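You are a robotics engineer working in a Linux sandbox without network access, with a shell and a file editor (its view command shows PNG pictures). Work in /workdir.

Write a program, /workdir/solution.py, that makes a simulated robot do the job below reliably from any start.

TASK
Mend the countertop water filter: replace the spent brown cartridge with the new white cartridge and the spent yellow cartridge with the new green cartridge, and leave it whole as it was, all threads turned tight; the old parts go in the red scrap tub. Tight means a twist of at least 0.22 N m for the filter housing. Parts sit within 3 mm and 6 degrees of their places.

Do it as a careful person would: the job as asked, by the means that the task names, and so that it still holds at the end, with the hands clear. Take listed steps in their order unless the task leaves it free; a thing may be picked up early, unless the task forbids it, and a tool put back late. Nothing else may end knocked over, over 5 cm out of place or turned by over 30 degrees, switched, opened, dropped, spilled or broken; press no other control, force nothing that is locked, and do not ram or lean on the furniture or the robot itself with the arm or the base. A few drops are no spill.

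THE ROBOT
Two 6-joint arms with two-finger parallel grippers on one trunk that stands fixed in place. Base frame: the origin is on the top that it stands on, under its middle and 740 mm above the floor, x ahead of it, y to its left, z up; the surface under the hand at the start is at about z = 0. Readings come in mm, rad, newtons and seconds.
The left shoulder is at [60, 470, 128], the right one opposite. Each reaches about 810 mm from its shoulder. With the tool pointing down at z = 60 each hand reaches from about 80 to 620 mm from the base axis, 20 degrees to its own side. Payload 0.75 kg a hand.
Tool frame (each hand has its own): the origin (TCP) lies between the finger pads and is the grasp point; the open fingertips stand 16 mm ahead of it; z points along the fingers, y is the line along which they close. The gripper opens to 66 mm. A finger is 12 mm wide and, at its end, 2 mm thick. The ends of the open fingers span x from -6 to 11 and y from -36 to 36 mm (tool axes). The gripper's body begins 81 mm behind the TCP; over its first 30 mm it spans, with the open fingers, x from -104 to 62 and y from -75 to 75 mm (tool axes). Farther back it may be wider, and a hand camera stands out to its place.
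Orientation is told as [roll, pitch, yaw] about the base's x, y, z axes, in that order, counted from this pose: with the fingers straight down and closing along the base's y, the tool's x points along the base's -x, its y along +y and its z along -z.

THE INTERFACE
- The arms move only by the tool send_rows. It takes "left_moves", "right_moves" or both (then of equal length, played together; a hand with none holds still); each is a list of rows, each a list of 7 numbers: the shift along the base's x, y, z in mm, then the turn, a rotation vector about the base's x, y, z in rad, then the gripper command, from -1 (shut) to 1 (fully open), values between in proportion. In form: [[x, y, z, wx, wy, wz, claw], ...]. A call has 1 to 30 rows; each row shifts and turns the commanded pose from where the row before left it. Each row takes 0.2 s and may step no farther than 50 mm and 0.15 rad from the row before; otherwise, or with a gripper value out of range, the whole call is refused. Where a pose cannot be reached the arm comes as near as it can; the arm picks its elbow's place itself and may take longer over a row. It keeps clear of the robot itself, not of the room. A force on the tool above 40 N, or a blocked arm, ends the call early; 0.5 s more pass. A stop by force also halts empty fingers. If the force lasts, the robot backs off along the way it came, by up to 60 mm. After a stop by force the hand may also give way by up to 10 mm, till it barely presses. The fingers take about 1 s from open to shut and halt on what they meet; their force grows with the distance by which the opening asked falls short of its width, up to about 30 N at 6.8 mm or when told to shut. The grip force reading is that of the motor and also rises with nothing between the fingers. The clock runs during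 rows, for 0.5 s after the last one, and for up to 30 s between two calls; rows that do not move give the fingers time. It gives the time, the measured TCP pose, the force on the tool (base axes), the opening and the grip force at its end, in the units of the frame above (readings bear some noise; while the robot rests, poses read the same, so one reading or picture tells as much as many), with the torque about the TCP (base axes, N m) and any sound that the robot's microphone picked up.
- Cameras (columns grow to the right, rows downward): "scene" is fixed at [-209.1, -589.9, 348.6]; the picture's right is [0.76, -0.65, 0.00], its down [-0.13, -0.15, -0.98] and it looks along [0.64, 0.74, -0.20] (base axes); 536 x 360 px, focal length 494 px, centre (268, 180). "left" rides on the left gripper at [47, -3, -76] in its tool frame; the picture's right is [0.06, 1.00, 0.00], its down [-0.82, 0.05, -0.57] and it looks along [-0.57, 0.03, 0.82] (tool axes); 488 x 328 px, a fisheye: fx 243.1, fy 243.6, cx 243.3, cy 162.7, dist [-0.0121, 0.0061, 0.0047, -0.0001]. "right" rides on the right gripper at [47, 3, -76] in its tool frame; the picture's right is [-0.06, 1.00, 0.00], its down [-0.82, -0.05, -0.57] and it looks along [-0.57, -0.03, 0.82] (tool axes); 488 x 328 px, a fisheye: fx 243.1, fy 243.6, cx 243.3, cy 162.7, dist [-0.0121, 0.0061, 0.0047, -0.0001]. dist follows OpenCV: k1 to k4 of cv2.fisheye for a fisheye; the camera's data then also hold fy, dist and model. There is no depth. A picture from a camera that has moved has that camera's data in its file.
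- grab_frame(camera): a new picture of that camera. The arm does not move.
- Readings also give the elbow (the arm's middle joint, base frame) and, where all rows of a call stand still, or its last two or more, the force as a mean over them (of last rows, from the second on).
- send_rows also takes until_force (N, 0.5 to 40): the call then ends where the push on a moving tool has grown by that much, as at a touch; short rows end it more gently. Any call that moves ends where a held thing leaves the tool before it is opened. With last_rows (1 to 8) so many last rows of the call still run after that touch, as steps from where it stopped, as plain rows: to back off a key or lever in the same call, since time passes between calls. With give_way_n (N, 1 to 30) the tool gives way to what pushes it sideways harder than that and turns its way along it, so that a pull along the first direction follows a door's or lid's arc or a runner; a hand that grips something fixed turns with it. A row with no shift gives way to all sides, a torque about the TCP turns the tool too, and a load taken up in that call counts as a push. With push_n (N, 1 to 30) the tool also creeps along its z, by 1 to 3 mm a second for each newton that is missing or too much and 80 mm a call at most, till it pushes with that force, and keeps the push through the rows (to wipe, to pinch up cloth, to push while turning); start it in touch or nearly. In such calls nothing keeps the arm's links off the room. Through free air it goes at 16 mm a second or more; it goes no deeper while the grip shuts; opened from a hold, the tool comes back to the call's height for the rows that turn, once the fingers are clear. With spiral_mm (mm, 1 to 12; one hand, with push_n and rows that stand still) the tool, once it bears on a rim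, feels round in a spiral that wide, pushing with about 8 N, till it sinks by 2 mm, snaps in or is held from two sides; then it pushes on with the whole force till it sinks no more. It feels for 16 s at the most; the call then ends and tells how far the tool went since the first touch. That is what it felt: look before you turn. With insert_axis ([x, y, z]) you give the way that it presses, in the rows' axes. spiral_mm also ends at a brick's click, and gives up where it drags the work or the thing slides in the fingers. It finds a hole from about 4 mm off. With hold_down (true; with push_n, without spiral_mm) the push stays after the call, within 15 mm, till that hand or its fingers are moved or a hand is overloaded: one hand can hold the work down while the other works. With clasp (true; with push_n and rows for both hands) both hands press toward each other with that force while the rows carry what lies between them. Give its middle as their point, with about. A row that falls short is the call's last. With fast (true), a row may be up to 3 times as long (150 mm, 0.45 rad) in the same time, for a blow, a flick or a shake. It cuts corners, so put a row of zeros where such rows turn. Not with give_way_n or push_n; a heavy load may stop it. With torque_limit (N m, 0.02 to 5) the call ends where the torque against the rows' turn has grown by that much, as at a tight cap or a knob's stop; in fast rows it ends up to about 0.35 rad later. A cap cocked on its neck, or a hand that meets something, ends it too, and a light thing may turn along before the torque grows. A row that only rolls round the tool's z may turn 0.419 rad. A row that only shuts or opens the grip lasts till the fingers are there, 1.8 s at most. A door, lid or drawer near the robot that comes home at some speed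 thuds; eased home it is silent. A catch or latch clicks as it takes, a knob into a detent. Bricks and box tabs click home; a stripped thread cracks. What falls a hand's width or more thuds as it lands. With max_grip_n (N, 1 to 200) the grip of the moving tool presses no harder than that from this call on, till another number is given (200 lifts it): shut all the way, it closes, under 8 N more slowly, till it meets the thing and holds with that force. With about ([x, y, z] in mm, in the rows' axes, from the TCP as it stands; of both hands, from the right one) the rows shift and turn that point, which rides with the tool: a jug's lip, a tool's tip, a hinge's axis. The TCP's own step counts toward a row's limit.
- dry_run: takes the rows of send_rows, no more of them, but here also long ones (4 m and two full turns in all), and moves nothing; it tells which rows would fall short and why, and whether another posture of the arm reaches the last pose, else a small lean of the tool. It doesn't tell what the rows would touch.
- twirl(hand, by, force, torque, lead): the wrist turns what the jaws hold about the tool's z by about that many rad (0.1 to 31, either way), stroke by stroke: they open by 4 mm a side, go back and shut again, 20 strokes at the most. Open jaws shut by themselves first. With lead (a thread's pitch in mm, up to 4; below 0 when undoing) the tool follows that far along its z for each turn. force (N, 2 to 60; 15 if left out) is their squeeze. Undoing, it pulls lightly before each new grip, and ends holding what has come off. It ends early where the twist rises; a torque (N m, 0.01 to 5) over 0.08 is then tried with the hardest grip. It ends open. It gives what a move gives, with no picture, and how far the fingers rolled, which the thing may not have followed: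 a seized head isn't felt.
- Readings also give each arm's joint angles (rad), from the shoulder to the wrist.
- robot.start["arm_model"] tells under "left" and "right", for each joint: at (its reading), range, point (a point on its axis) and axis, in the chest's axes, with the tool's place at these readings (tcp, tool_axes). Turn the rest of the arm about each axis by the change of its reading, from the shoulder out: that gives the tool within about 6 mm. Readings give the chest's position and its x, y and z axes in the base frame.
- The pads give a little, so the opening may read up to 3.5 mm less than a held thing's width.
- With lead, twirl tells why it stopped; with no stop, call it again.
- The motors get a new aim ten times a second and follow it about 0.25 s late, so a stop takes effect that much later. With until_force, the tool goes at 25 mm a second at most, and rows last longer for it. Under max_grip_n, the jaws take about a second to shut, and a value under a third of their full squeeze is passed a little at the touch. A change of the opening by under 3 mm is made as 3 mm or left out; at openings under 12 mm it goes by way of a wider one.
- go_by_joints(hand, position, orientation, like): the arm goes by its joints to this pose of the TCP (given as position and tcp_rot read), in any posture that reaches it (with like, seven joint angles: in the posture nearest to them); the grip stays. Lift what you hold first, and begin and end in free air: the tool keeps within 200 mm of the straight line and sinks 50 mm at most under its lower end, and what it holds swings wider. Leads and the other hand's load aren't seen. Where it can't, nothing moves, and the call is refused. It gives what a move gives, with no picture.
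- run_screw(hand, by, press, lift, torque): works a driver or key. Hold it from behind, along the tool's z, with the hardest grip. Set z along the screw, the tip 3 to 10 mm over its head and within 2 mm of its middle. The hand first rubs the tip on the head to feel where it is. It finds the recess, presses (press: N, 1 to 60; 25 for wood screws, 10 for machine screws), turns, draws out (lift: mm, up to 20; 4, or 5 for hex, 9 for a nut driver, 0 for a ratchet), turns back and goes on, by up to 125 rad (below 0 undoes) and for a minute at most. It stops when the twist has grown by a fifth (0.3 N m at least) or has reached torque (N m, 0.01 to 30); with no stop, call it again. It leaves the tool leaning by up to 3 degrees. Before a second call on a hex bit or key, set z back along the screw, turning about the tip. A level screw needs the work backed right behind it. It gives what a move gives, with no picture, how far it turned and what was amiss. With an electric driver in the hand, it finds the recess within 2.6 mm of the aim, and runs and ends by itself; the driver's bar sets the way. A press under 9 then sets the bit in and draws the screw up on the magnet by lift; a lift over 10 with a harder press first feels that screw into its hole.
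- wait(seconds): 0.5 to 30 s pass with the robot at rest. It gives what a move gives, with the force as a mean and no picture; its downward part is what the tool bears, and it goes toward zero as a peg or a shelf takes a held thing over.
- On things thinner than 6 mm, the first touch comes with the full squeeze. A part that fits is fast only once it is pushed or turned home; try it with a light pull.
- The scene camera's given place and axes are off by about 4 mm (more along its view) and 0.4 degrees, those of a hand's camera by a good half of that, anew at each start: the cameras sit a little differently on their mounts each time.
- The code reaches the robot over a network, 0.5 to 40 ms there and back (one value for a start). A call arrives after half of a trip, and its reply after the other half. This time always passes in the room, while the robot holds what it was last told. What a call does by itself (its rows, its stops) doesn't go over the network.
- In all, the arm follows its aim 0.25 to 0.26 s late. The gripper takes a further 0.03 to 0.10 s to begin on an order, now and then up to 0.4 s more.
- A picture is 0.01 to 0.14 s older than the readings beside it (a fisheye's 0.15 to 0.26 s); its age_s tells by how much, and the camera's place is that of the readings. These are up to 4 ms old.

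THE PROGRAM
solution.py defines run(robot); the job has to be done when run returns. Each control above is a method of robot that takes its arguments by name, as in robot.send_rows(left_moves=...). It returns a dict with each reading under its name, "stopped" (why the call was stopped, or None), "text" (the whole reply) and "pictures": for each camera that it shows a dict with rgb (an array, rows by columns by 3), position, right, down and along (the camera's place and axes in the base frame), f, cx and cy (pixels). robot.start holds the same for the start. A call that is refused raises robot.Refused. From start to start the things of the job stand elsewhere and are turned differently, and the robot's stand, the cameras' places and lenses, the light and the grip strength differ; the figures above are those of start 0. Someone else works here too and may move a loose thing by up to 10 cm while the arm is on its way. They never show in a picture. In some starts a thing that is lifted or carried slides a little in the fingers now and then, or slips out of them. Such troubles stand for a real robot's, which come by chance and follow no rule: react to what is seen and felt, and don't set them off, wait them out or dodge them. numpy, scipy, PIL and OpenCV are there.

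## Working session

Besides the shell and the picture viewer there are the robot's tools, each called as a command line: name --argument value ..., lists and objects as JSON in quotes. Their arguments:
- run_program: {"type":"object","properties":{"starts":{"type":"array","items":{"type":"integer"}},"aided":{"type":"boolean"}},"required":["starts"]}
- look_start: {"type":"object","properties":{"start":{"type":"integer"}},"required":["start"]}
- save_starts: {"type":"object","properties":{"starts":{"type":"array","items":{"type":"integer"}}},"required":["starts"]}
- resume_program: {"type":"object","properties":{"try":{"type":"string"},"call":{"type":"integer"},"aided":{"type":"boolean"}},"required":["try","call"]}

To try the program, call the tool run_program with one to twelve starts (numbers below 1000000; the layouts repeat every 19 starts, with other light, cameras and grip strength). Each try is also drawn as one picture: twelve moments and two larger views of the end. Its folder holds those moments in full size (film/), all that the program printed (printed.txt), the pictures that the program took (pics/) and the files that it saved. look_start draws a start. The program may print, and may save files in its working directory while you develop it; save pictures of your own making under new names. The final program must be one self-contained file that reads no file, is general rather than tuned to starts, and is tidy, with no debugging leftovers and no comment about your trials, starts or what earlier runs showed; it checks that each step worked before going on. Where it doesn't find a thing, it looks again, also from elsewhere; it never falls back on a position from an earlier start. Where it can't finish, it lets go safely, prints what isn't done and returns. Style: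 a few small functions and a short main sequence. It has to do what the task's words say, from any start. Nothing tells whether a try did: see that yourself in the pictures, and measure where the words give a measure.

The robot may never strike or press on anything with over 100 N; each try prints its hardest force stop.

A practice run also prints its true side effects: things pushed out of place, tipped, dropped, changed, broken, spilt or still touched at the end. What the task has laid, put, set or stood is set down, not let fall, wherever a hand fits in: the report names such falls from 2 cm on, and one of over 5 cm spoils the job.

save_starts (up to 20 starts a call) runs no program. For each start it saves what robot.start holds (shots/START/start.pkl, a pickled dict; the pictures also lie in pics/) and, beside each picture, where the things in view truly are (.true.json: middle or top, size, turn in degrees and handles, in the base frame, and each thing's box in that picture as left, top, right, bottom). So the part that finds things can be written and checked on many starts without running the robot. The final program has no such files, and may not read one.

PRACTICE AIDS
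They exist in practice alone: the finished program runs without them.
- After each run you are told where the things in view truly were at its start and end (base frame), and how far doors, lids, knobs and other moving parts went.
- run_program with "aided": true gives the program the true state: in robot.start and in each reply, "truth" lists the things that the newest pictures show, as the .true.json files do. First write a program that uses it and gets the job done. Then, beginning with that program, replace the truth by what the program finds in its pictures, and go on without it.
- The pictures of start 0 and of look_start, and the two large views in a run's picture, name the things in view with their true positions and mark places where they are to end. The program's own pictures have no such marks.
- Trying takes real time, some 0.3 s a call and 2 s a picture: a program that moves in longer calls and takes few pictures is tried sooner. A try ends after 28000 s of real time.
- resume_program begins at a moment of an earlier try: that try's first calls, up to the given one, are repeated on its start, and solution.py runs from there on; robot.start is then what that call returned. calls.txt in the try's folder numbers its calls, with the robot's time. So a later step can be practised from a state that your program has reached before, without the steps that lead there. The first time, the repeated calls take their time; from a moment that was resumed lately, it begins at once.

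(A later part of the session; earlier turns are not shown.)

```bash
cd /workdir && ls -la . src runs && cat src/1_head.py src/2_arm.py
```

```text
.:
total 1639956
drwxr-xr-x  8 agent agent      4096 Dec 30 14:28 .
drwxr-xr-x 22 root  root       4096 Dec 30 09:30 ..
-rw-r--r--  1 agent agent 557227392 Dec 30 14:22 B.pkl
-rw-r--r--  1 agent agent 560999248 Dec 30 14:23 D.pkl
-rw-r--r--  1 agent agent 560945012 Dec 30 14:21 F.pkl
-rw-r--r--  1 agent agent      4225 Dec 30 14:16 body.py
-rw-r--r--  1 agent agent      2168 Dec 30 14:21 bund.py
-rw-r--r--  1 agent agent     31855 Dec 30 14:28 core.py
-rw-r--r--  1 agent agent      2550 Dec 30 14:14 dev.py
-rw-r--r--  1 agent agent      1275 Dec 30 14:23 dev2.py
-rw-r--r--  1 agent agent      1407 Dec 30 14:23 dims.py
-rw-r--r--  1 agent agent      1845 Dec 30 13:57 exp.py
-rw-r--r--  1 agent agent      4783 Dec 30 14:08 fit0.py
-rw-r--r--  1 agent agent      4732 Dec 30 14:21 fit1.py
-rw-r--r--  1 agent agent       860 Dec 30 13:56 mont.py
drwxr-xr-x  2 agent agent      4096 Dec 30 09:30 pics
drwxr-xr-x 12 agent agent      4096 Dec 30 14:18 runs
drwxr-xr-x 21 agent agent      4096 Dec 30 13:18 shots
-rw-r--r--  1 agent agent      4225 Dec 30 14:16 solution.py
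drwxr-xr-x  2 agent agent      4096 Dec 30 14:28 src
drwxr-xr-x  3 agent agent      4096 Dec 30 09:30 start0
-rw-r--r--  1 agent agent      1476 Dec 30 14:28 t_survey.py
drwxr-xr-x  2 agent agent      4096 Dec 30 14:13 v

runs:
total 48
drwxr-xr-x 12 agent agent 4096 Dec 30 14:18 .
drwxr-xr-x  8 agent agent 4096 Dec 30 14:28 ..
drwxr-xr-x  4 agent agent 4096 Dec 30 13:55 002_start0
drwxr-xr-x  4 agent agent 4096 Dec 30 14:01 003_start0
drwxr-xr-x  4 agent agent 4096 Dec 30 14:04 004_start0
drwxr-xr-x  4 agent agent 4096 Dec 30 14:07 005_start0
drwxr-xr-x  4 agent agent 4096 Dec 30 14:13 006_start0
drwxr-xr-x  4 agent agent 4096 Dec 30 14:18 007_start5
drwxr-xr-x  4 agent agent 4096 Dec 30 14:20 008_start16
drwxr-xr-x  4 agent agent 4096 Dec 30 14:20 008_start18
drwxr-xr-x  4 agent agent 4096 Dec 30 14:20 008_start4
drwxr-xr-x  4 agent agent 4096 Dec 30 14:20 008_start8

src:
total 48
drwxr-xr-x 2 agent agent  4096 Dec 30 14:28 .
drwxr-xr-x 8 agent agent  4096 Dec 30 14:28 ..
-rw-r--r-- 1 agent agent  2147 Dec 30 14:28 1_head.py
-rw-r--r-- 1 agent agent  9263 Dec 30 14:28 2_arm.py
-rw-r--r-- 1 agent agent 17607 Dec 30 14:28 3_vision.py
-rw-r--r-- 1 agent agent  2838 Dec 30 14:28 4_world.py
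"""Replace the two spent cartridges of the countertop water filter.

The hand cameras survey the table; the filter's known shape serves to calibrate
both arms.  For each cartridge the nearer arm unscrews and parks the housing, lays
the spent cartridge in the tub, seats the new one and screws the housing tight.
What one arm can't reach is passed to the other by way of the table.
Lengths are in mm, angles in rad, places in the base frame.
"""
import itertools

import cv2
import numpy as np
from scipy.optimize import least_squares
from scipy.spatial.transform import Rotation

UP = np.array([0.0, 0.0, 1.0])
DOWN = np.diag([-1.0, 1.0, -1.0])   # tool axes with the fingers straight down
OPEN = 66.0

# The filter's frame lies on the table under the middle socket, with y toward the inlet.
BASE_HALF_WIDTH, BASE_ENDS, BASE_TOP, BASE_FILLET = 55.1, (-195.6, 135.3), 38.0, 8.0
SOCKETS = {"yellow": -85.0, "black": 0.0, "brown": 85.0}
LABEL_X, LABEL_HALF = -41.2, (7.1, 18.1)
NECK_TOP, SEAL_TOP, SPOUT_Y = 55.0, 42.0, -165.0
THREAD_PITCH, THREAD_TURN = 3.0, 6 * np.pi
CARTRIDGE, HOUSING = (16.5, 95.0), (27.0, 112.0)   # radius, length
TUB_SIZE, TUB_FLOOR = np.array([160.0, 125.0, 40.0]), 4.0


class Trouble(Exception):
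    """A step that can't be done."""


def rot(vector):
    return Rotation.from_rotvec(vector).as_matrix()


def unrot(matrix):
    return Rotation.from_matrix(matrix).as_rotvec()


def norm(vectors):
    return np.linalg.norm(vectors, axis=-1)


def unit(vectors):
    return vectors / (norm(vectors)[..., None] + 1e-9)


def ramp(values, low, high):
    return np.clip((values - low) / (high - low), 0, 1)


def lattice(*axes):
    return np.stack(np.meshgrid(*axes, indexing="ij"), -1).reshape(-1, len(axes))


def level(angles):
    return np.stack([np.cos(angles), np.sin(angles), np.zeros_like(angles)], -1)


def placed(pose, points):
    """Base-frame places of points given in the frame of a flat pose (x, y, yaw)."""
    return np.asarray(points, float) @ rot(UP * pose[2]).T + [pose[0], pose[1], 0]


def relative(pose, points):
    return (np.asarray(points, float) - [pose[0], pose[1], 0]) @ rot(UP * pose[2])


# ---------------------------------------------------------------- arms

class Arm:
    """One arm: its kinematics, its calibration and moves that allow for joint friction."""

    JOINTS = [0, 1, 3, 4, 5, 6]
    STILL = np.array([1.5, 3.0, 2.5, 2.5, 2.5, 8.0]) * 1e-3   # joint errors not worth a move

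    def __init__(self, robot, side):
        self.robot, self.side = robot, side
        start, model = robot.start, robot.start["arm_model"][side]
        chest, origin = np.array(start["chest axes"]).T, np.array(start["chest position"])
        self.q0, self.limits = (np.array(model[key])[self.JOINTS] for key in ("at", "range"))
        self.points = np.array(model["point"])[self.JOINTS] @ chest.T + origin
        self.axes = unit(np.array(model["axis"])[self.JOINTS] @ chest.T)
        self.tool = rot(unrot(chest @ np.array(model["tool_axes"]).T)), chest @ model["tcp"] + origin
        self.shoulder = self.points[1]
        self.calibration = np.zeros(12)   # joint offsets, then the camera's turn and shift on its mount
        self.lag_up = np.array([5.0, -5.0, -3.0, 2.0, 2.0, 6.0]) * 1e-3   # command less angle, by direction
        self.lag_down = np.array([-6.0, -22.0, -18.0, -2.0, -1.0, -6.0]) * 1e-3
        self.opening, self.held = OPEN, None
        self.note(start)
        self.command, self.synced = self.angles.copy(), False
        picture = start["pictures"][side]
        R = Rotation.from_euler("xyz", start[side + "_tcp_rot"]).as_matrix() @ DOWN
        camera = rot(unrot(np.array([picture[key] for key in ("right", "down", "along")]).T))
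        self.mount = R.T @ camera, R.T @ (np.array(picture["position"]) - start[side + "_position"])

    def note(self, reply):
        self.reply = reply
        self.angles = np.array(reply[self.side + "_joint angles"])[self.JOINTS]
        self.gap = reply[self.side + "_finger_gap"]
        if reply["stopped"]:
            self.command, self.synced = self.angles.copy(), False

    @property
    def q(self):
        """The true joint angles."""
        return self.angles + self.calibration[:6]

    def chain(self, q):
        """Tool axes, TCP, joint axes and joint points for one or many postures."""
        q = np.asarray(q)
        turns = rot((self.axes * (q - self.q0)[..., None]).reshape(-1, 3)).reshape(*q.shape, 3, 3)
        R, shift = np.broadcast_to(np.eye(3), (*q.shape[:-1], 3, 3)), 0.0
        axes, points = [], []
        for j, (axis, point) in enumerate(zip(self.axes, self.points)):
            axes.append(R @ axis)
            points.append(R @ point + shift)
            R = R @ turns[..., j, :, :]
            shift = points[-1] - R @ point
        return R @ self.tool[0], R @ self.tool[1] + shift, np.stack(axes, -2), np.stack(points, -2)

    def pose(self, q=None):
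        return self.chain(self.q if q is None else q)[:2]

    def camera(self, angles, calibration):
        R, p = self.pose(angles + calibration[:6])
        return R @ rot(calibration[6:9]) @ self.mount[0], p + R @ (self.mount[1] + calibration[9:])

    def solve(self, R, p, seed=None):
        """The posture that puts the tool at a pose, or None."""
        wrist = p - R[:, 2] * norm(self.tool[1] - self.points[4]) - self.shoulder
        if norm(wrist) > norm(np.diff(self.points[[1, 2, 4]], axis=0)).sum() - 2:
            return None
        if seed is None:
            was = self.points[4] - self.shoulder
            swing = np.arctan2(np.cross(was, wrist) @ self.axes[0], was[:2] @ wrist[:2])
            q = np.array([self.q0[0] + swing, 0.1, 1.4, 0.0, 1.6, 0.0])
            twist = self.pose(q)[0].T @ R
            q[5] = np.arctan2(twist[1, 0] - twist[0, 1], twist[0, 0] + twist[1, 1]) * np.sign(
                self.axes[5] @ self.tool[0][:, 2])
        else:
            q = np.array(seed)
        for _ in range(30):
            now, tcp, axes, points = self.chain(q)
            jacobian = np.vstack([np.cross(axes, tcp - points).T / 300, axes.T])
            error = np.r_[(p - tcp) / 300, unrot(R @ now.T)]
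            if norm(error) < 1e-4:
                if seed is None:
                    q[5] = (q[5] + np.pi) % (2 * np.pi) - np.pi
                reading = q - self.calibration[:6]
                inside = (reading > self.limits[:, 0] + 0.06) & (reading < self.limits[:, 1] - 0.06)
                return q if inside.all() else None
            step = np.linalg.solve(jacobian.T @ jacobian + 1e-6 * np.eye(6), jacobian.T @ error)
            q += step * min(1, 0.4 / abs(step).max())
        return None

    def sync(self):
        """Make the robot's commanded pose known again; only in free air."""
        if not self.synced:
            command = self.angles + (self.lag_up + self.lag_down) / 2
            R, p = self.pose(command)
            self.note(self.robot.go_by_joints(
                hand=self.side, position=p.tolist(), like=self.reply[self.side + "_joint angles"],
                orientation=Rotation.from_matrix(R @ DOWN.T).as_euler("xyz").tolist()))
            self.command, self.synced = command, True

    def send(self, commands, **options):
        """Play commanded joint angles, one set a row. False if the robot stopped early."""
        R, p = self.pose(np.vstack([self.command, commands]))
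        rows = np.c_[np.diff(p, axis=0), unrot(R[1:] @ R[:-1].transpose(0, 2, 1)),
                     np.full(len(commands), 2 * self.opening / OPEN - 1)]
        self.command = np.array(commands[-1])
        for first in range(0, len(rows), 30):
            self.note(self.robot.send_rows(**{self.side + "_moves": rows[first:first + 30].tolist()}, **options))
            if self.reply["stopped"]:
                return False
        return True

    def follow(self, postures, learn=True):
        """Pass through postures, one a row, leading each joint by its friction lag."""
        before, reached, lag = self.angles, self.q, self.command - self.angles
        commands = []
        for q in postures:
            moves = abs(q - reached) > self.STILL
            lag = np.where(moves, np.where(q > reached, self.lag_up, self.lag_down), lag)
            reached = np.where(moves, q, reached)
            commands.append(reached - self.calibration[:6] + lag)
        if not self.send(commands + commands[-1:]):
            raise Trouble(f"the {self.side} arm was stopped: {self.reply['stopped']}")
        if learn:
            seen, moved = self.command - self.angles, self.angles - before
            rising = lag == self.lag_up
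            self.lag_up = np.where(rising & (moved > 0.002), seen, np.maximum(self.lag_up, seen))
            self.lag_down = np.where(~rising & (moved < -0.002), seen, np.minimum(self.lag_down, seen))

    def swing(self, goal, step=28.0):
        """Go to a posture, straight in the joints."""
        R, p = self.pose(np.linspace(self.q, goal, 12))
        turn = norm(unrot(R[1:] @ R[:-1].transpose(0, 2, 1))).max()
        rows = int(11 * max(norm(np.diff(p, axis=0)).max() / step, turn / 0.095) * 1.25) + 1
        self.follow(self.q + np.outer(eased(rows), goal - self.q))

    def line(self, R, p, step=14.0, learn=True):
        """Go to a pose along a straight line."""
        R0, p0 = self.pose()
        turn, postures = unrot(R @ R0.T), [self.q]
        for part in eased(int(max(norm(p - p0) / step, norm(turn) / 0.07) * 1.25) + 1):
            postures.append(self.solve(rot(turn * part) @ R0, p0 + (p - p0) * part, postures[-1]))
            if postures[-1] is None:
                raise Trouble(f"a place is out of the {self.side} arm's reach")
        self.follow(postures[1:], learn)

    def settle(self, R, p, tip=np.zeros(3), within=0.8):
        """Creep in free air till a point that rides with the tool is at its place."""
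        for _ in range(8):
            now, tcp, axes, points = self.chain(self.q)
            miss, turn = p + R @ tip - tcp - now @ tip, unrot(R @ now.T)
            if abs(miss[2]) > 2.5 or norm(turn[:2]) > 0.014 or norm(miss[:2]) > 3:
                self.line(R, p)
            elif norm(miss[:2]) > within:   # the wrist has the least friction
                levers = np.cross(axes, tcp + now @ tip - points)[3:5, :2]
                self.follow([self.q + np.r_[0, 0, 0, np.linalg.lstsq(levers.T, miss[:2], rcond=0.2)[0], 0]])
            else:
                return

    def roll(self, angle, rise=0.0, step=0.38, **options):
        """Turn the last joint to an angle while the tool rises. False if the robot stopped early."""
        rows = int(abs(angle - self.command[5]) / step) + 1
        R, p = self.pose(self.command)
        goal = self.solve(R, p + UP * rise, self.command) if rise else self.command.copy()
        goal = self.command.copy() if goal is None else goal
        goal[5] = angle
        return self.send(np.linspace(self.command, goal, rows + 1)[1:], **options)

    def grip(self, opening, **options):
        self.opening = opening
        self.send([self.command] * 2, **options)

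    def look(self):
        return View(self, self.robot.grab_frame(camera=self.side)["pictures"][self.side])


def eased(rows):
    """Parts of the way after each row of a move that starts and ends gently."""
    parts = np.arange(1, rows + 1) / rows
    return parts - 0.25 * np.sin(2 * np.pi * parts) / (2 * np.pi)
```

```bash
cd /workdir && cat src/3_vision.py src/4_world.py && cat t_survey.py
```

```text
# ---------------------------------------------------------------- pictures

class View:
    """A hand camera's picture with the posture it was taken from."""

    def __init__(self, arm, picture):
        self.arm, self.lens, self.angles = arm, picture, arm.angles
        self.rgb = np.asarray(picture["rgb"], np.float32)
        self.maps = {}
        self.aim()
        rows, columns = np.indices(self.rgb.shape[:2])
        self.clear = (np.hypot(columns - picture["cx"], rows - picture["cy"]) < 1.05 * picture["f"]).astype(np.uint8)
        cv2.rectangle(self.clear, (0, 0), (columns.max(), rows.max()), 0, 5)
        finger = np.array([(12, -1, 18), (12, 6, 18), (-7, -1, 18), (20, 44, -35), (22, 60, -74),
                           (-40, 60, -74), (-25, 0, -70)]) + [0, arm.gap / 2, 0]
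        outline = np.vstack([np.linspace(a, b, 5) for a, b in itertools.combinations(finger, 2)])
        R, p = arm.pose()
        for side in (-1, 1):
            hull = cv2.convexHull(self.project(outline * [1, side, 1] @ R.T + p).astype(np.int32))
            cv2.fillConvexPoly(self.clear, hull, 0)

    def aim(self):
        self.R, self.eye = self.arm.camera(self.angles, self.arm.calibration)

    def project(self, points, camera=None):
        R, eye = camera or (self.R, self.eye)
        ray = (points - eye) @ R
        off = np.hypot(ray[..., 0], ray[..., 1]) + 1e-9
        angle = np.minimum(np.arctan2(off, ray[..., 2]), 1.7)
        scale = angle * np.polyval([*self.lens["dist"][::-1], 1], angle ** 2) / off
        return ray[..., :2] * scale[..., None] * [self.lens["f"], self.lens["fy"]] + [self.lens["cx"], self.lens["cy"]]

    def sees(self, pixels):
        return sample(self.clear, pixels) > 0

    def map(self, name):
        """How much each pixel looks like a colour (0 to 1), or the picture's edge tensor."""
        if name not in self.maps:
            self.maps[name] = edge_tensor(self.rgb) if name == "edges" else likeness(self.rgb, self.clear, name)
        return self.maps[name]


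def sample(image, pixels):
    flat = pixels.reshape(-1, 2).astype(np.float32)
    padded = np.pad(flat, ((0, -len(flat) % 256), (0, 0))).reshape(-1, 256, 2)
    values = cv2.remap(image, padded, None, cv2.INTER_LINEAR)
    return values.reshape(-1, *image.shape[2:])[:len(flat)].reshape(pixels.shape[:-1] + image.shape[2:])


def likeness(rgb, clear, colour):
    logs = np.log(rgb + 12)
    grey = (clear > 0) & (np.ptp(logs, axis=2) < 0.3) & (rgb[..., 1] > 45)
    table = np.median(logs[grey], axis=0) if grey.sum() > 500 else np.full(3, 4.9, np.float32)
    r, g, b = np.moveaxis(logs - table, -1, 0)
    if colour == "blue":
        return ramp(np.minimum(b - r, 2.5 * (b - g)), 0.12, 0.5)
    if colour == "red":
        return ramp(r - np.maximum(g, b), 0.45, 0.8) * ramp(g - b, 0.45, 0.3)
    if colour == "green":
        return ramp(g - np.maximum(r, b), 0.1, 0.35)
    if colour == "yellow":
        return ramp(g - b, 0.25, 0.55) * ramp(abs(r - g - 0.1), 0.32, 0.2)
    if colour == "brown":
        return ramp(r - g, 0.14, 0.3) * ramp(g - b, 0.1, 0.25) * ramp(g, 0.1, -0.1)
    return ramp(g, -0.15, 0.35) * ramp(np.ptp([r, g, b], axis=0), 0.3, 0.18)


def edge_tensor(rgb):
    logs = cv2.GaussianBlur(np.log(rgb + 25), (0, 0), 0.8)
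    across, down = (cv2.Sobel(logs, cv2.CV_32F, *order, scale=0.125) for order in ((1, 0), (0, 1)))
    return np.dstack([(across * across).mean(2), (across * down).mean(2), (down * down).mean(2)])


def table_map(views, colour, height, cells):
    """The share of the views that show a colour over each cell of the table, at a height."""
    points = np.c_[cells, np.full(len(cells), height)]
    total, count = 0.0, 0.01
    for view in views:
        pixels = view.project(points)
        seen = view.sees(pixels) * (view.eye[2] / norm(points - view.eye)) ** 2
        total, count = total + seen * sample(view.map(colour), pixels), count + seen
    return total / count


def find_slab(views, colour, height, size, step=4.0):
    """Flat pose (x, y, yaw) of the rectangle of a colour and size, and how well it fits."""
    xs, ys = np.arange(-150, 700, step), np.arange(-550, 550, step)
    shares = table_map(views, colour, height, lattice(xs, ys)).reshape(len(xs), len(ys)).astype(np.float32)
    span = np.arange(-int(norm(size) / 2 / step) - 6, int(norm(size) / 2 / step) + 7) * step
    best = (-1.0, None)
    for yaw in np.arange(-np.pi / 2, np.pi / 2, np.pi / 60):
        beyond = (abs(lattice(span, span) @ rot(UP * yaw)[:2, :2]) - np.divide(size, 2)).max(1)
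        kernel = np.where(beyond < 20, ramp(beyond, step / 2, -step / 2) * 2 - 1, 0) / (beyond < 0).sum()
        _, score, _, (j, i) = cv2.minMaxLoc(cv2.filter2D(shares, -1, kernel.reshape(len(span), -1)))
        best = max(best, (score, [xs[i], ys[j], yaw]), key=lambda found: found[0])
    return np.array(best[1]), best[0]


# ---------------------------------------------------------------- seeing the filter

OUTLINE, LABEL, TOP = range(3)


def filter_edges(eye, tops):
    """Edge points of the filter seen from a place in its frame: points, tangents, inward ways, kinds."""
    edges = []
    lengthwise = np.linspace(BASE_ENDS[0] + 12, BASE_ENDS[1] - 12, 60)
    crosswise = np.linspace(12 - BASE_HALF_WIDTH, BASE_HALF_WIDTH - 12, 20)
    for out, offset in zip(level(np.arange(4) * np.pi / 2),
                           (BASE_HALF_WIDTH, BASE_ENDS[1], BASE_HALF_WIDTH, -BASE_ENDS[0])):
        along, long = abs(out[[1, 0, 2]]), abs(out[0]) > 0.5
        middle = out * (offset - BASE_FILLET) + UP * (BASE_FILLET if eye @ out > offset else BASE_TOP - BASE_FILLET)
        sight = (eye - middle) * (1 - along)
        graze = unit(np.cross(along, sight))
        graze = graze * np.sign(graze @ out) + unit(sight) * BASE_FILLET / norm(sight)
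        edges.append((middle + BASE_FILLET * graze + np.outer(lengthwise if long else crosswise, along),
                      along, -graze, OUTLINE))
        reach, half = LABEL_HALF if long else LABEL_HALF[::-1]
        for y in SOCKETS.values():
            spread = np.outer(np.linspace(2.5 - half, half - 2.5, 10 if long else 5), along)
            edges.append(([LABEL_X, y, BASE_TOP + 0.3] + out * reach + spread, along, out, LABEL))
    for y in tops:   # the far half of a cartridge's top, where the housing's lid shows it
        out = level(np.arctan2(y - eye[1], -eye[0]) + np.linspace(-1.8, 1.8, 29))
        points = [0, y, BASE_TOP + CARTRIDGE[1] - 1.7] + 16.3 * out
        shown = norm((points + (eye - points) * 22 / (eye[2] - points[0, 2]))[:, :2] - [0, y]) < 22
        edges.append((points[shown], np.cross(UP, out)[shown], -out[shown], TOP))
    points, along, inward = (np.vstack([np.broadcast_to(e[k], e[0].shape) for e in edges]) for k in range(3))
    return points, along, inward, np.concatenate([np.full(len(e[0]), e[3]) for e in edges])


def behind(points, eye, thing, margin=3.5):
    """Which points a thing hides."""
    sights = points + np.linspace(0, 1, 40)[:, None, None] * (eye - points)
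    return (thing.distance(sights) < margin).any(0)


def match_edges(view, pose, reach, tops, screens):
    """Look for the filter's edges within some pixels: model points, pixels found, normals, kinds, number sought."""
    model, along, inward, kinds = filter_edges(relative(pose, view.eye), tops)
    pixels, ahead, within = (view.project(placed(pose, model + way / 2)) for way in (0, along, inward))
    normals = unit(ahead - pixels)[:, ::-1] * [1, -1]
    normals *= np.sign(((within - pixels) * normals).sum(1))[:, None]
    sought = view.sees(pixels) & ((kinds == OUTLINE) | (reach < 9))
    for thing in screens:
        sought[sought] &= ~behind(placed(pose, model[sought]), view.eye, thing) | (kinds[sought] == TOP)
    model, inward, pixels, normals, kinds = (a[sought] for a in (model, inward, pixels, normals, kinds))
    offsets = np.arange(-reach - 4, reach + 4.1, 0.5)
    lines = pixels[:, None] + offsets[:, None] * normals[:, None]
    blue = view.map("blue") if reach < 9 else cv2.morphologyEx(view.map("blue"), cv2.MORPH_CLOSE, np.ones((19, 19)))
    inside, colours = sample(blue, lines), sample(view.rgb, lines)
    on_top = kinds == TOP
    if on_top.any():
        spots = (model + 16.3 * inward)[on_top, None] + lattice([-8, 0, 8], [-8, 0, 8], [1.7])
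        own = np.median(sample(view.rgb, view.project(placed(pose, spots))), axis=1)[:, None]
        inside[on_top] = ramp(norm(np.log((colours[on_top] + 15) / (own + 15))), 0.48, 0.08)
    steps = (inside[:, 13:-3] + inside[:, 11:-5] - inside[:, 5:-11] - inside[:, 3:-13]) / 2
    index = (steps * (1 - 0.3 * abs(offsets[8:-8]) / reach)).argmax(1) + 8
    for _ in range(2):   # to a fraction of a pixel, by how the two sides' colours mix
        window = np.take_along_axis(colours, (index[:, None] + np.arange(-4, 5))[..., None], 1)
        change = window[:, -2:].mean(1, keepdims=True) - window[:, :2].mean(1, keepdims=True)
        mix = ((window - window[:, :2].mean(1, keepdims=True)) * change).sum(2) / ((change ** 2).sum(2) + 1e-6)
        found = offsets[index] + 4.5 * (0.5 - np.clip(mix, 0, 1).mean(1))
        index = np.clip(np.round(2 * (found - offsets[0])).astype(int), 4, len(offsets) - 5)
    good = (steps.max(1) > 0.36) & view.sees(pixels + (found - 3)[:, None] * normals)
    return model[good], (pixels + found[:, None] * normals)[good], normals[good], kinds[good], len(model)


CALIBRATION_SPREAD = np.r_[np.radians([1.2, 0.8, 0.8, 2.5, 2.5, 3.0, 0.3, 0.3, 0.3]), 2.5, 2.5, 2.5]


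def align_filter(world, views, reaches, arms=(), spread=(50.0, 50.0, 0.3)):
    """Refine the filter's pose and the given arms' calibration. Gives the number and share of edges that fit."""
    spread, first = np.r_[spread, np.tile(CALIBRATION_SPREAD, len(arms))], world.filter.copy()
    for reach in reaches:
        matches = [match_edges(view, world.filter, reach, world.sealed(), world.screens(view.arm)) for view in views]

        def misses(x):
            state = dict(zip(arms, (x * spread)[3:].reshape(-1, 12)))
            pose, parts = first + (x * spread)[:3], []
            for view, (model, pixels, normals, *_) in zip(views, matches):
                camera = view.arm.camera(view.angles, state[view.arm]) if arms else None
                parts.append(((view.project(placed(pose, model), camera) - pixels) * normals).sum(1))
            return np.concatenate(parts)

        def cost(x, soft=max(0.6, reach / 4)):
            miss = misses(x) / soft
            return np.r_[0.3 * np.sign(miss) * np.sqrt(np.log1p(miss ** 2)), x]

        now = np.concatenate([world.filter - first] + [arm.calibration for arm in arms]) / spread
        x = least_squares(cost, now, max_nfev=6, method="trf", x_scale="jac").x
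        world.set_filter(first + (x * spread)[:3])
        for arm, values in zip(arms, (x * spread)[3:].reshape(-1, 12)):
            arm.calibration = values
        for view in views:
            view.aim()
    fitting = (abs(misses(x)) < 1.8).sum()
    return fitting, fitting / max(1, sum(match[4] for match in matches))


def find_filter(world, views, arms=()):
    """Find the filter anywhere in the views; with arms, calibrate them on it."""
    size, middle = (2 * BASE_HALF_WIDTH, np.ptp(BASE_ENDS)), np.mean(BASE_ENDS)
    slab, score = find_slab(views, "blue", BASE_TOP, size)
    if score < 0.15:
        return False
    world.set_filter(np.r_[placed(slab, [0, -middle, 0])[:2], slab[2]])
    align_filter(world, views, (24, 16, 10), arms)
    labels = []
    for pose in (world.filter, np.r_[placed(world.filter, [0, 2 * middle, 0])[:2], world.filter[2] + np.pi]):
        label = placed(pose, [LABEL_X, SOCKETS["yellow"], 0] + lattice([-5, 0, 5], [-12, 0, 12], [0]))
        labels.append((table_map(views, "green", BASE_TOP, label[:, :2]).mean(), pose))
    world.set_filter(max(labels, key=lambda label: label[0])[1])
    fitting, share = align_filter(world, views, (8, 5, 3), arms)
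    return fitting > 60 and share > 0.5


# ---------------------------------------------------------------- seeing cartridges and housings

class Thing:
    """A cylinder with the middle of its foot at `foot` and its axis toward its top."""

    def __init__(self, name, size, foot=None, axis=UP, colour=None):
        self.name, (self.radius, self.length), self.colour = name, size, colour
        self.foot, self.axis = foot, axis
        self.socket = None    # the socket that it sits in or on
        self.in_hand = None   # foot and axis in the tool's frame while it is held

    def at(self, part):
        return self.foot + self.axis * self.length * part

    def distance(self, points):
        along = (points - self.foot) @ self.axis
        radial = norm(points - self.foot - along[..., None] * self.axis) - self.radius
        return box_distance(np.stack([radial, abs(along - self.length / 2) - self.length / 2], -1))


def box_distance(beyond):
    return norm(np.maximum(beyond, 0)) + np.minimum(beyond.max(-1), 0)


def contour(thing, feet, axes, eye, count):
    """Outline points and outward ways of a thing at many poses, seen from a place."""
    height = ((eye - feet) * axes).sum(-1, keepdims=True)
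    offset = eye - feet - height * axes
    near = unit(offset)[:, None]
    side = np.cross(axes[:, None], near)
    graze = np.arccos(np.minimum(thing.radius / (norm(offset)[:, None] + 1e-9), 1))
    spread = np.linspace(-1, 1, 2 * count)
    rims = [np.where(faces, np.pi + (np.pi - graze) * spread, graze * spread)
            for faces in (height < 0, height > thing.length)]
    angles = np.hstack([*rims, graze * np.ones(count), -graze * np.ones(count)])
    sides = np.linspace(8, thing.length - 8, count)
    heights = np.r_[np.full(2 * count, 1.2), np.full(2 * count, thing.length - 1.5), sides, sides]
    out = np.cos(angles)[..., None] * near + np.sin(angles)[..., None] * side
    along = np.where((np.arange(6 * count) < 4 * count)[:, None], np.cross(axes[:, None], out), axes[:, None])
    return feet[:, None] + heights[:, None] * axes[:, None] + (thing.radius - 0.2) * out, along


def evidence(view, thing, feet, axes, blur, count):
    """How well a view shows a thing at each of many poses (0 to 1), and how much of its outline is in sight."""
    points, along = contour(thing, feet, axes, view.eye, count)
    pixels = view.project(points)
    tangents = unit(view.project(points + along) - pixels)
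    tensor = sample(cv2.GaussianBlur(view.map("edges"), (0, 0), blur), pixels)
    tx, ty = tangents[..., 0], tangents[..., 1]
    lengthwise = tensor[..., 0] * tx * tx + 2 * tensor[..., 1] * tx * ty + tensor[..., 2] * ty * ty
    crosswise = tensor[..., 0] + tensor[..., 2] - lengthwise
    edge = np.maximum(np.sqrt(abs(crosswise)) - 1.5 * np.sqrt(abs(lengthwise)), 0)
    score = edge / (edge + 0.015)
    if thing.colour:
        outward = tangents[..., ::-1] * [1, -1]
        middle = view.project(feet + axes * thing.length / 2)[:, None]
        outward *= np.sign(((pixels - middle) * outward).sum(-1, keepdims=True)) * (1 + 1.5 * blur)
        inner, outer = (sample(view.map(thing.colour), pixels + way) for way in (-outward, outward))
        score = 0.5 * score * (0.3 + 0.7 * inner) + 0.5 * np.maximum(inner - outer, 0)
    seen = view.sees(pixels)
    return (score * seen).sum(1) / np.maximum(seen.sum(1), 2 * count), seen.mean(1)


def rate(views, thing, feet, axes, blur=0.5, count=10):
    """The views' evidence for each pose, weighted by how well they can see it."""
    total, weights = 0.0, 1e-3
    for view in views:
        score, seen = evidence(view, thing, feet, np.broadcast_to(axes, feet.shape), blur, count)
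        weight = seen ** 2 * (300 / norm(feet - view.eye)) ** 2
        total, weights = total + weight * score, weights + weight
    return total / weights


def climb(views, thing, shape, start, steps, stiffness=0.0):
    """Improve pose parameters on ever finer lattices; shape() turns them into feet and axes."""
    best, steps = np.array(start, float), np.array(steps, float)
    offsets = lattice(*[np.arange(-2, 3) if len(best) < 4 else np.arange(-1, 2)] * len(best))
    for scale, blur in ((1, 1.6), (0.5, 1.0), (0.5, 0.6), (0.25, 0.5), (0.12, 0.4)):
        trials = best + offsets * steps * scale
        scores = rate(views, thing, *shape(trials), blur)
        index = np.argmax(scores - stiffness * (((trials - start) / steps) ** 2).sum(1))
        best, score = trials[index], scores[index]
    return best, score


def peaks(places, scores, count, apart=25.0):
    """Indices of the best scores at places that lie apart."""
    scores, found = scores.copy(), []
    while len(found) < count and scores.max() > 0:
        found.append(scores.argmax())
        scores[norm(places - places[found[-1]]) < apart] = 0
    return found


def find_standing(world, views, thing, middle, radius):
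    """Best upright pose of a thing on the table near a place: score, foot, axis."""
    span = np.arange(-radius, radius + 1, 5.0)
    feet = lattice(span, span, [0.0]) + [middle[0], middle[1], 0]
    feet = feet[world.vacant(feet + UP * 30, thing) > thing.radius - 8]
    if thing.colour and len(feet) > 3000:
        shares = np.min([table_map(views, thing.colour, z, feet[:, :2]) for z in (25, 55, 85)], axis=0)
        feet = feet[np.argsort(-shares)[:3000]]
    found = [(0.0, middle, UP)]
    for index in peaks(feet, rate(views, thing, feet, UP, 1.6, 5), 3):
        place, score = climb(views, thing, lambda x: (np.c_[x, np.zeros(len(x))], UP), feet[index, :2], (2.5, 2.5))
        found.append((score, np.r_[place, 0], UP))
    return max(found, key=lambda one: one[0])


# ---------------------------------------------------------------- what stands where

class World:
    """The arms and all that is known about the things on the table."""

    def __init__(self, robot):
        self.arms = [Arm(robot, side) for side in ("left", "right")]
        self.filter = self.tub = None
        self.housings = {key: Thing(f"housing of the {key} cartridge", HOUSING) for key in SOCKETS}
        self.cartridges = {key: Thing(f"{key} cartridge", CARTRIDGE, colour=key)
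                           for key in (*SOCKETS, "white", "green")}
        for key in SOCKETS:
            self.housings[key].socket = self.cartridges[key].socket = key
        lean = unit(np.array([-0.38, 0, 1]))
        self.fixtures = [Thing("mast foot", (49, 48), np.zeros(3)), Thing("mast joint", (38, 110), np.zeros(3)),
                         Thing("mast", (20, 520), UP * 100, lean)]
        self.fixtures += [Thing("arm foot", (110, 130), arm.shoulder * [1, 1, 0]) for arm in self.arms]

    def things(self):
        return [t for t in (*self.housings.values(), *self.cartridges.values()) if t.foot is not None]

    def seat(self, key, thing):
        """Where a thing's foot lies when it is home in a socket."""
        return placed(self.filter, [0, SOCKETS[key], BASE_TOP if thing.colour else SEAL_TOP])

    def set_filter(self, pose):
        self.filter = pose
        for thing in (*self.housings.values(), *self.cartridges.values()):
            if thing.socket:
                thing.foot, thing.axis = self.seat(thing.socket, thing), UP

    def sealed(self):
        """Places along the filter of the cartridges that still stand as they were made."""
        return [y for key, y in SOCKETS.items() if self.cartridges[key].socket and self.housings[key].socket]

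    def screens(self, arm):
        return [t for t in self.things() if t.socket is None or not t.colour or not self.housings[t.socket].socket]

    def vacant(self, points, *ignored):
        """How far points are from all that stands on the table."""
        others = [t for t in self.things() + self.fixtures if t not in ignored and t.in_hand is None]
        distances = [thing.distance(points) for thing in others]
        local = relative(self.filter, points)
        for middle, half in (([0, np.mean(BASE_ENDS), 19], [55, np.ptp(BASE_ENDS) / 2, 19]), ([0, 144, 19], [7, 10, 7]),
                             ([0, SPOUT_Y, 110], [10, 10, 75]), ([0, SPOUT_Y - 36, 175], [8, 42, 34])):
            distances.append(box_distance(abs(local - middle) - half))
        if self.tub is not None:
            local = abs(relative(self.tub, points))
            wall = abs((local[..., :2] - TUB_SIZE[:2] / 2 + 2).max(-1)) - 2
            distances.append(box_distance(np.stack([wall, local[..., 2] - TUB_SIZE[2]], -1)))
        return np.min(distances, axis=0)


import sys,pickle,time,json,numpy as np,cv2
import core; from core import *
np.set_printoptions(precision=1,suppress=True,linewidth=200)
RUNS={5:'runs/007_start5',18:'runs/008_start18',16:'runs/008_start16',8:'runs/008_start8',4:'runs/008_start4'}
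class Fake: pass
for i,run in RUNS.items():
    st,LOG=pickle.load(open(run+'/log.pkl','rb')); rb=Fake(); rb.start=st
    w=World(rb); A={a.side:a for a in w.arms}; V=[];C=[];T={}
    for e in LOG:
        if e[0]=='pic':
            a=A[e[1]]; a.note(e[4]); (V if e[5]=='survey' else C).append(View(a,e[3]))
            T.update({t['name']:(np.array(t['centre']),t['yaw']) for t in e[6] if 'centre' in t})
    t=time.time(); ok=find_filter(w,V,w.arms); t1=time.time()-t
    print(i,ok,f'{t1:.1f}s',w.filter[:2]-T['black cartridge'][0][:2],np.degrees(w.filter[2]).round(2),[np.degrees(a.calibration[:6]) for a in w.arms],align_filter(w,V,(3,)))
    t=time.time(); tub,s=find_slab(V,'red',37,TUB_SIZE[:2]); w.tub=tub; print('   tub',f'{time.time()-t:.1f}s',tub[:2]-T['red scrap tub'][0][:2],(np.degrees(tub[2])-T['red scrap tub'][1])%180,round(s,2))
    for c in('white','green'):
        t=time.time(); th=w.cartridges[c]; s,f,_=find_standing(w,V,th,[220,0,0],400); print('   ',c,f'{time.time()-t:.1f}s',f[:2]-T[c+' cartridge'][0][:2],round(s,2))
    for a in w.arms: 
        print('   cal',a.side,[ '%d/%.2f'%align_filter(w,[v],(5,3))+str((w.filter[:2]-T['black cartridge'][0][:2]).round(1)) for v in C if v.arm is a][1:8:2])
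```

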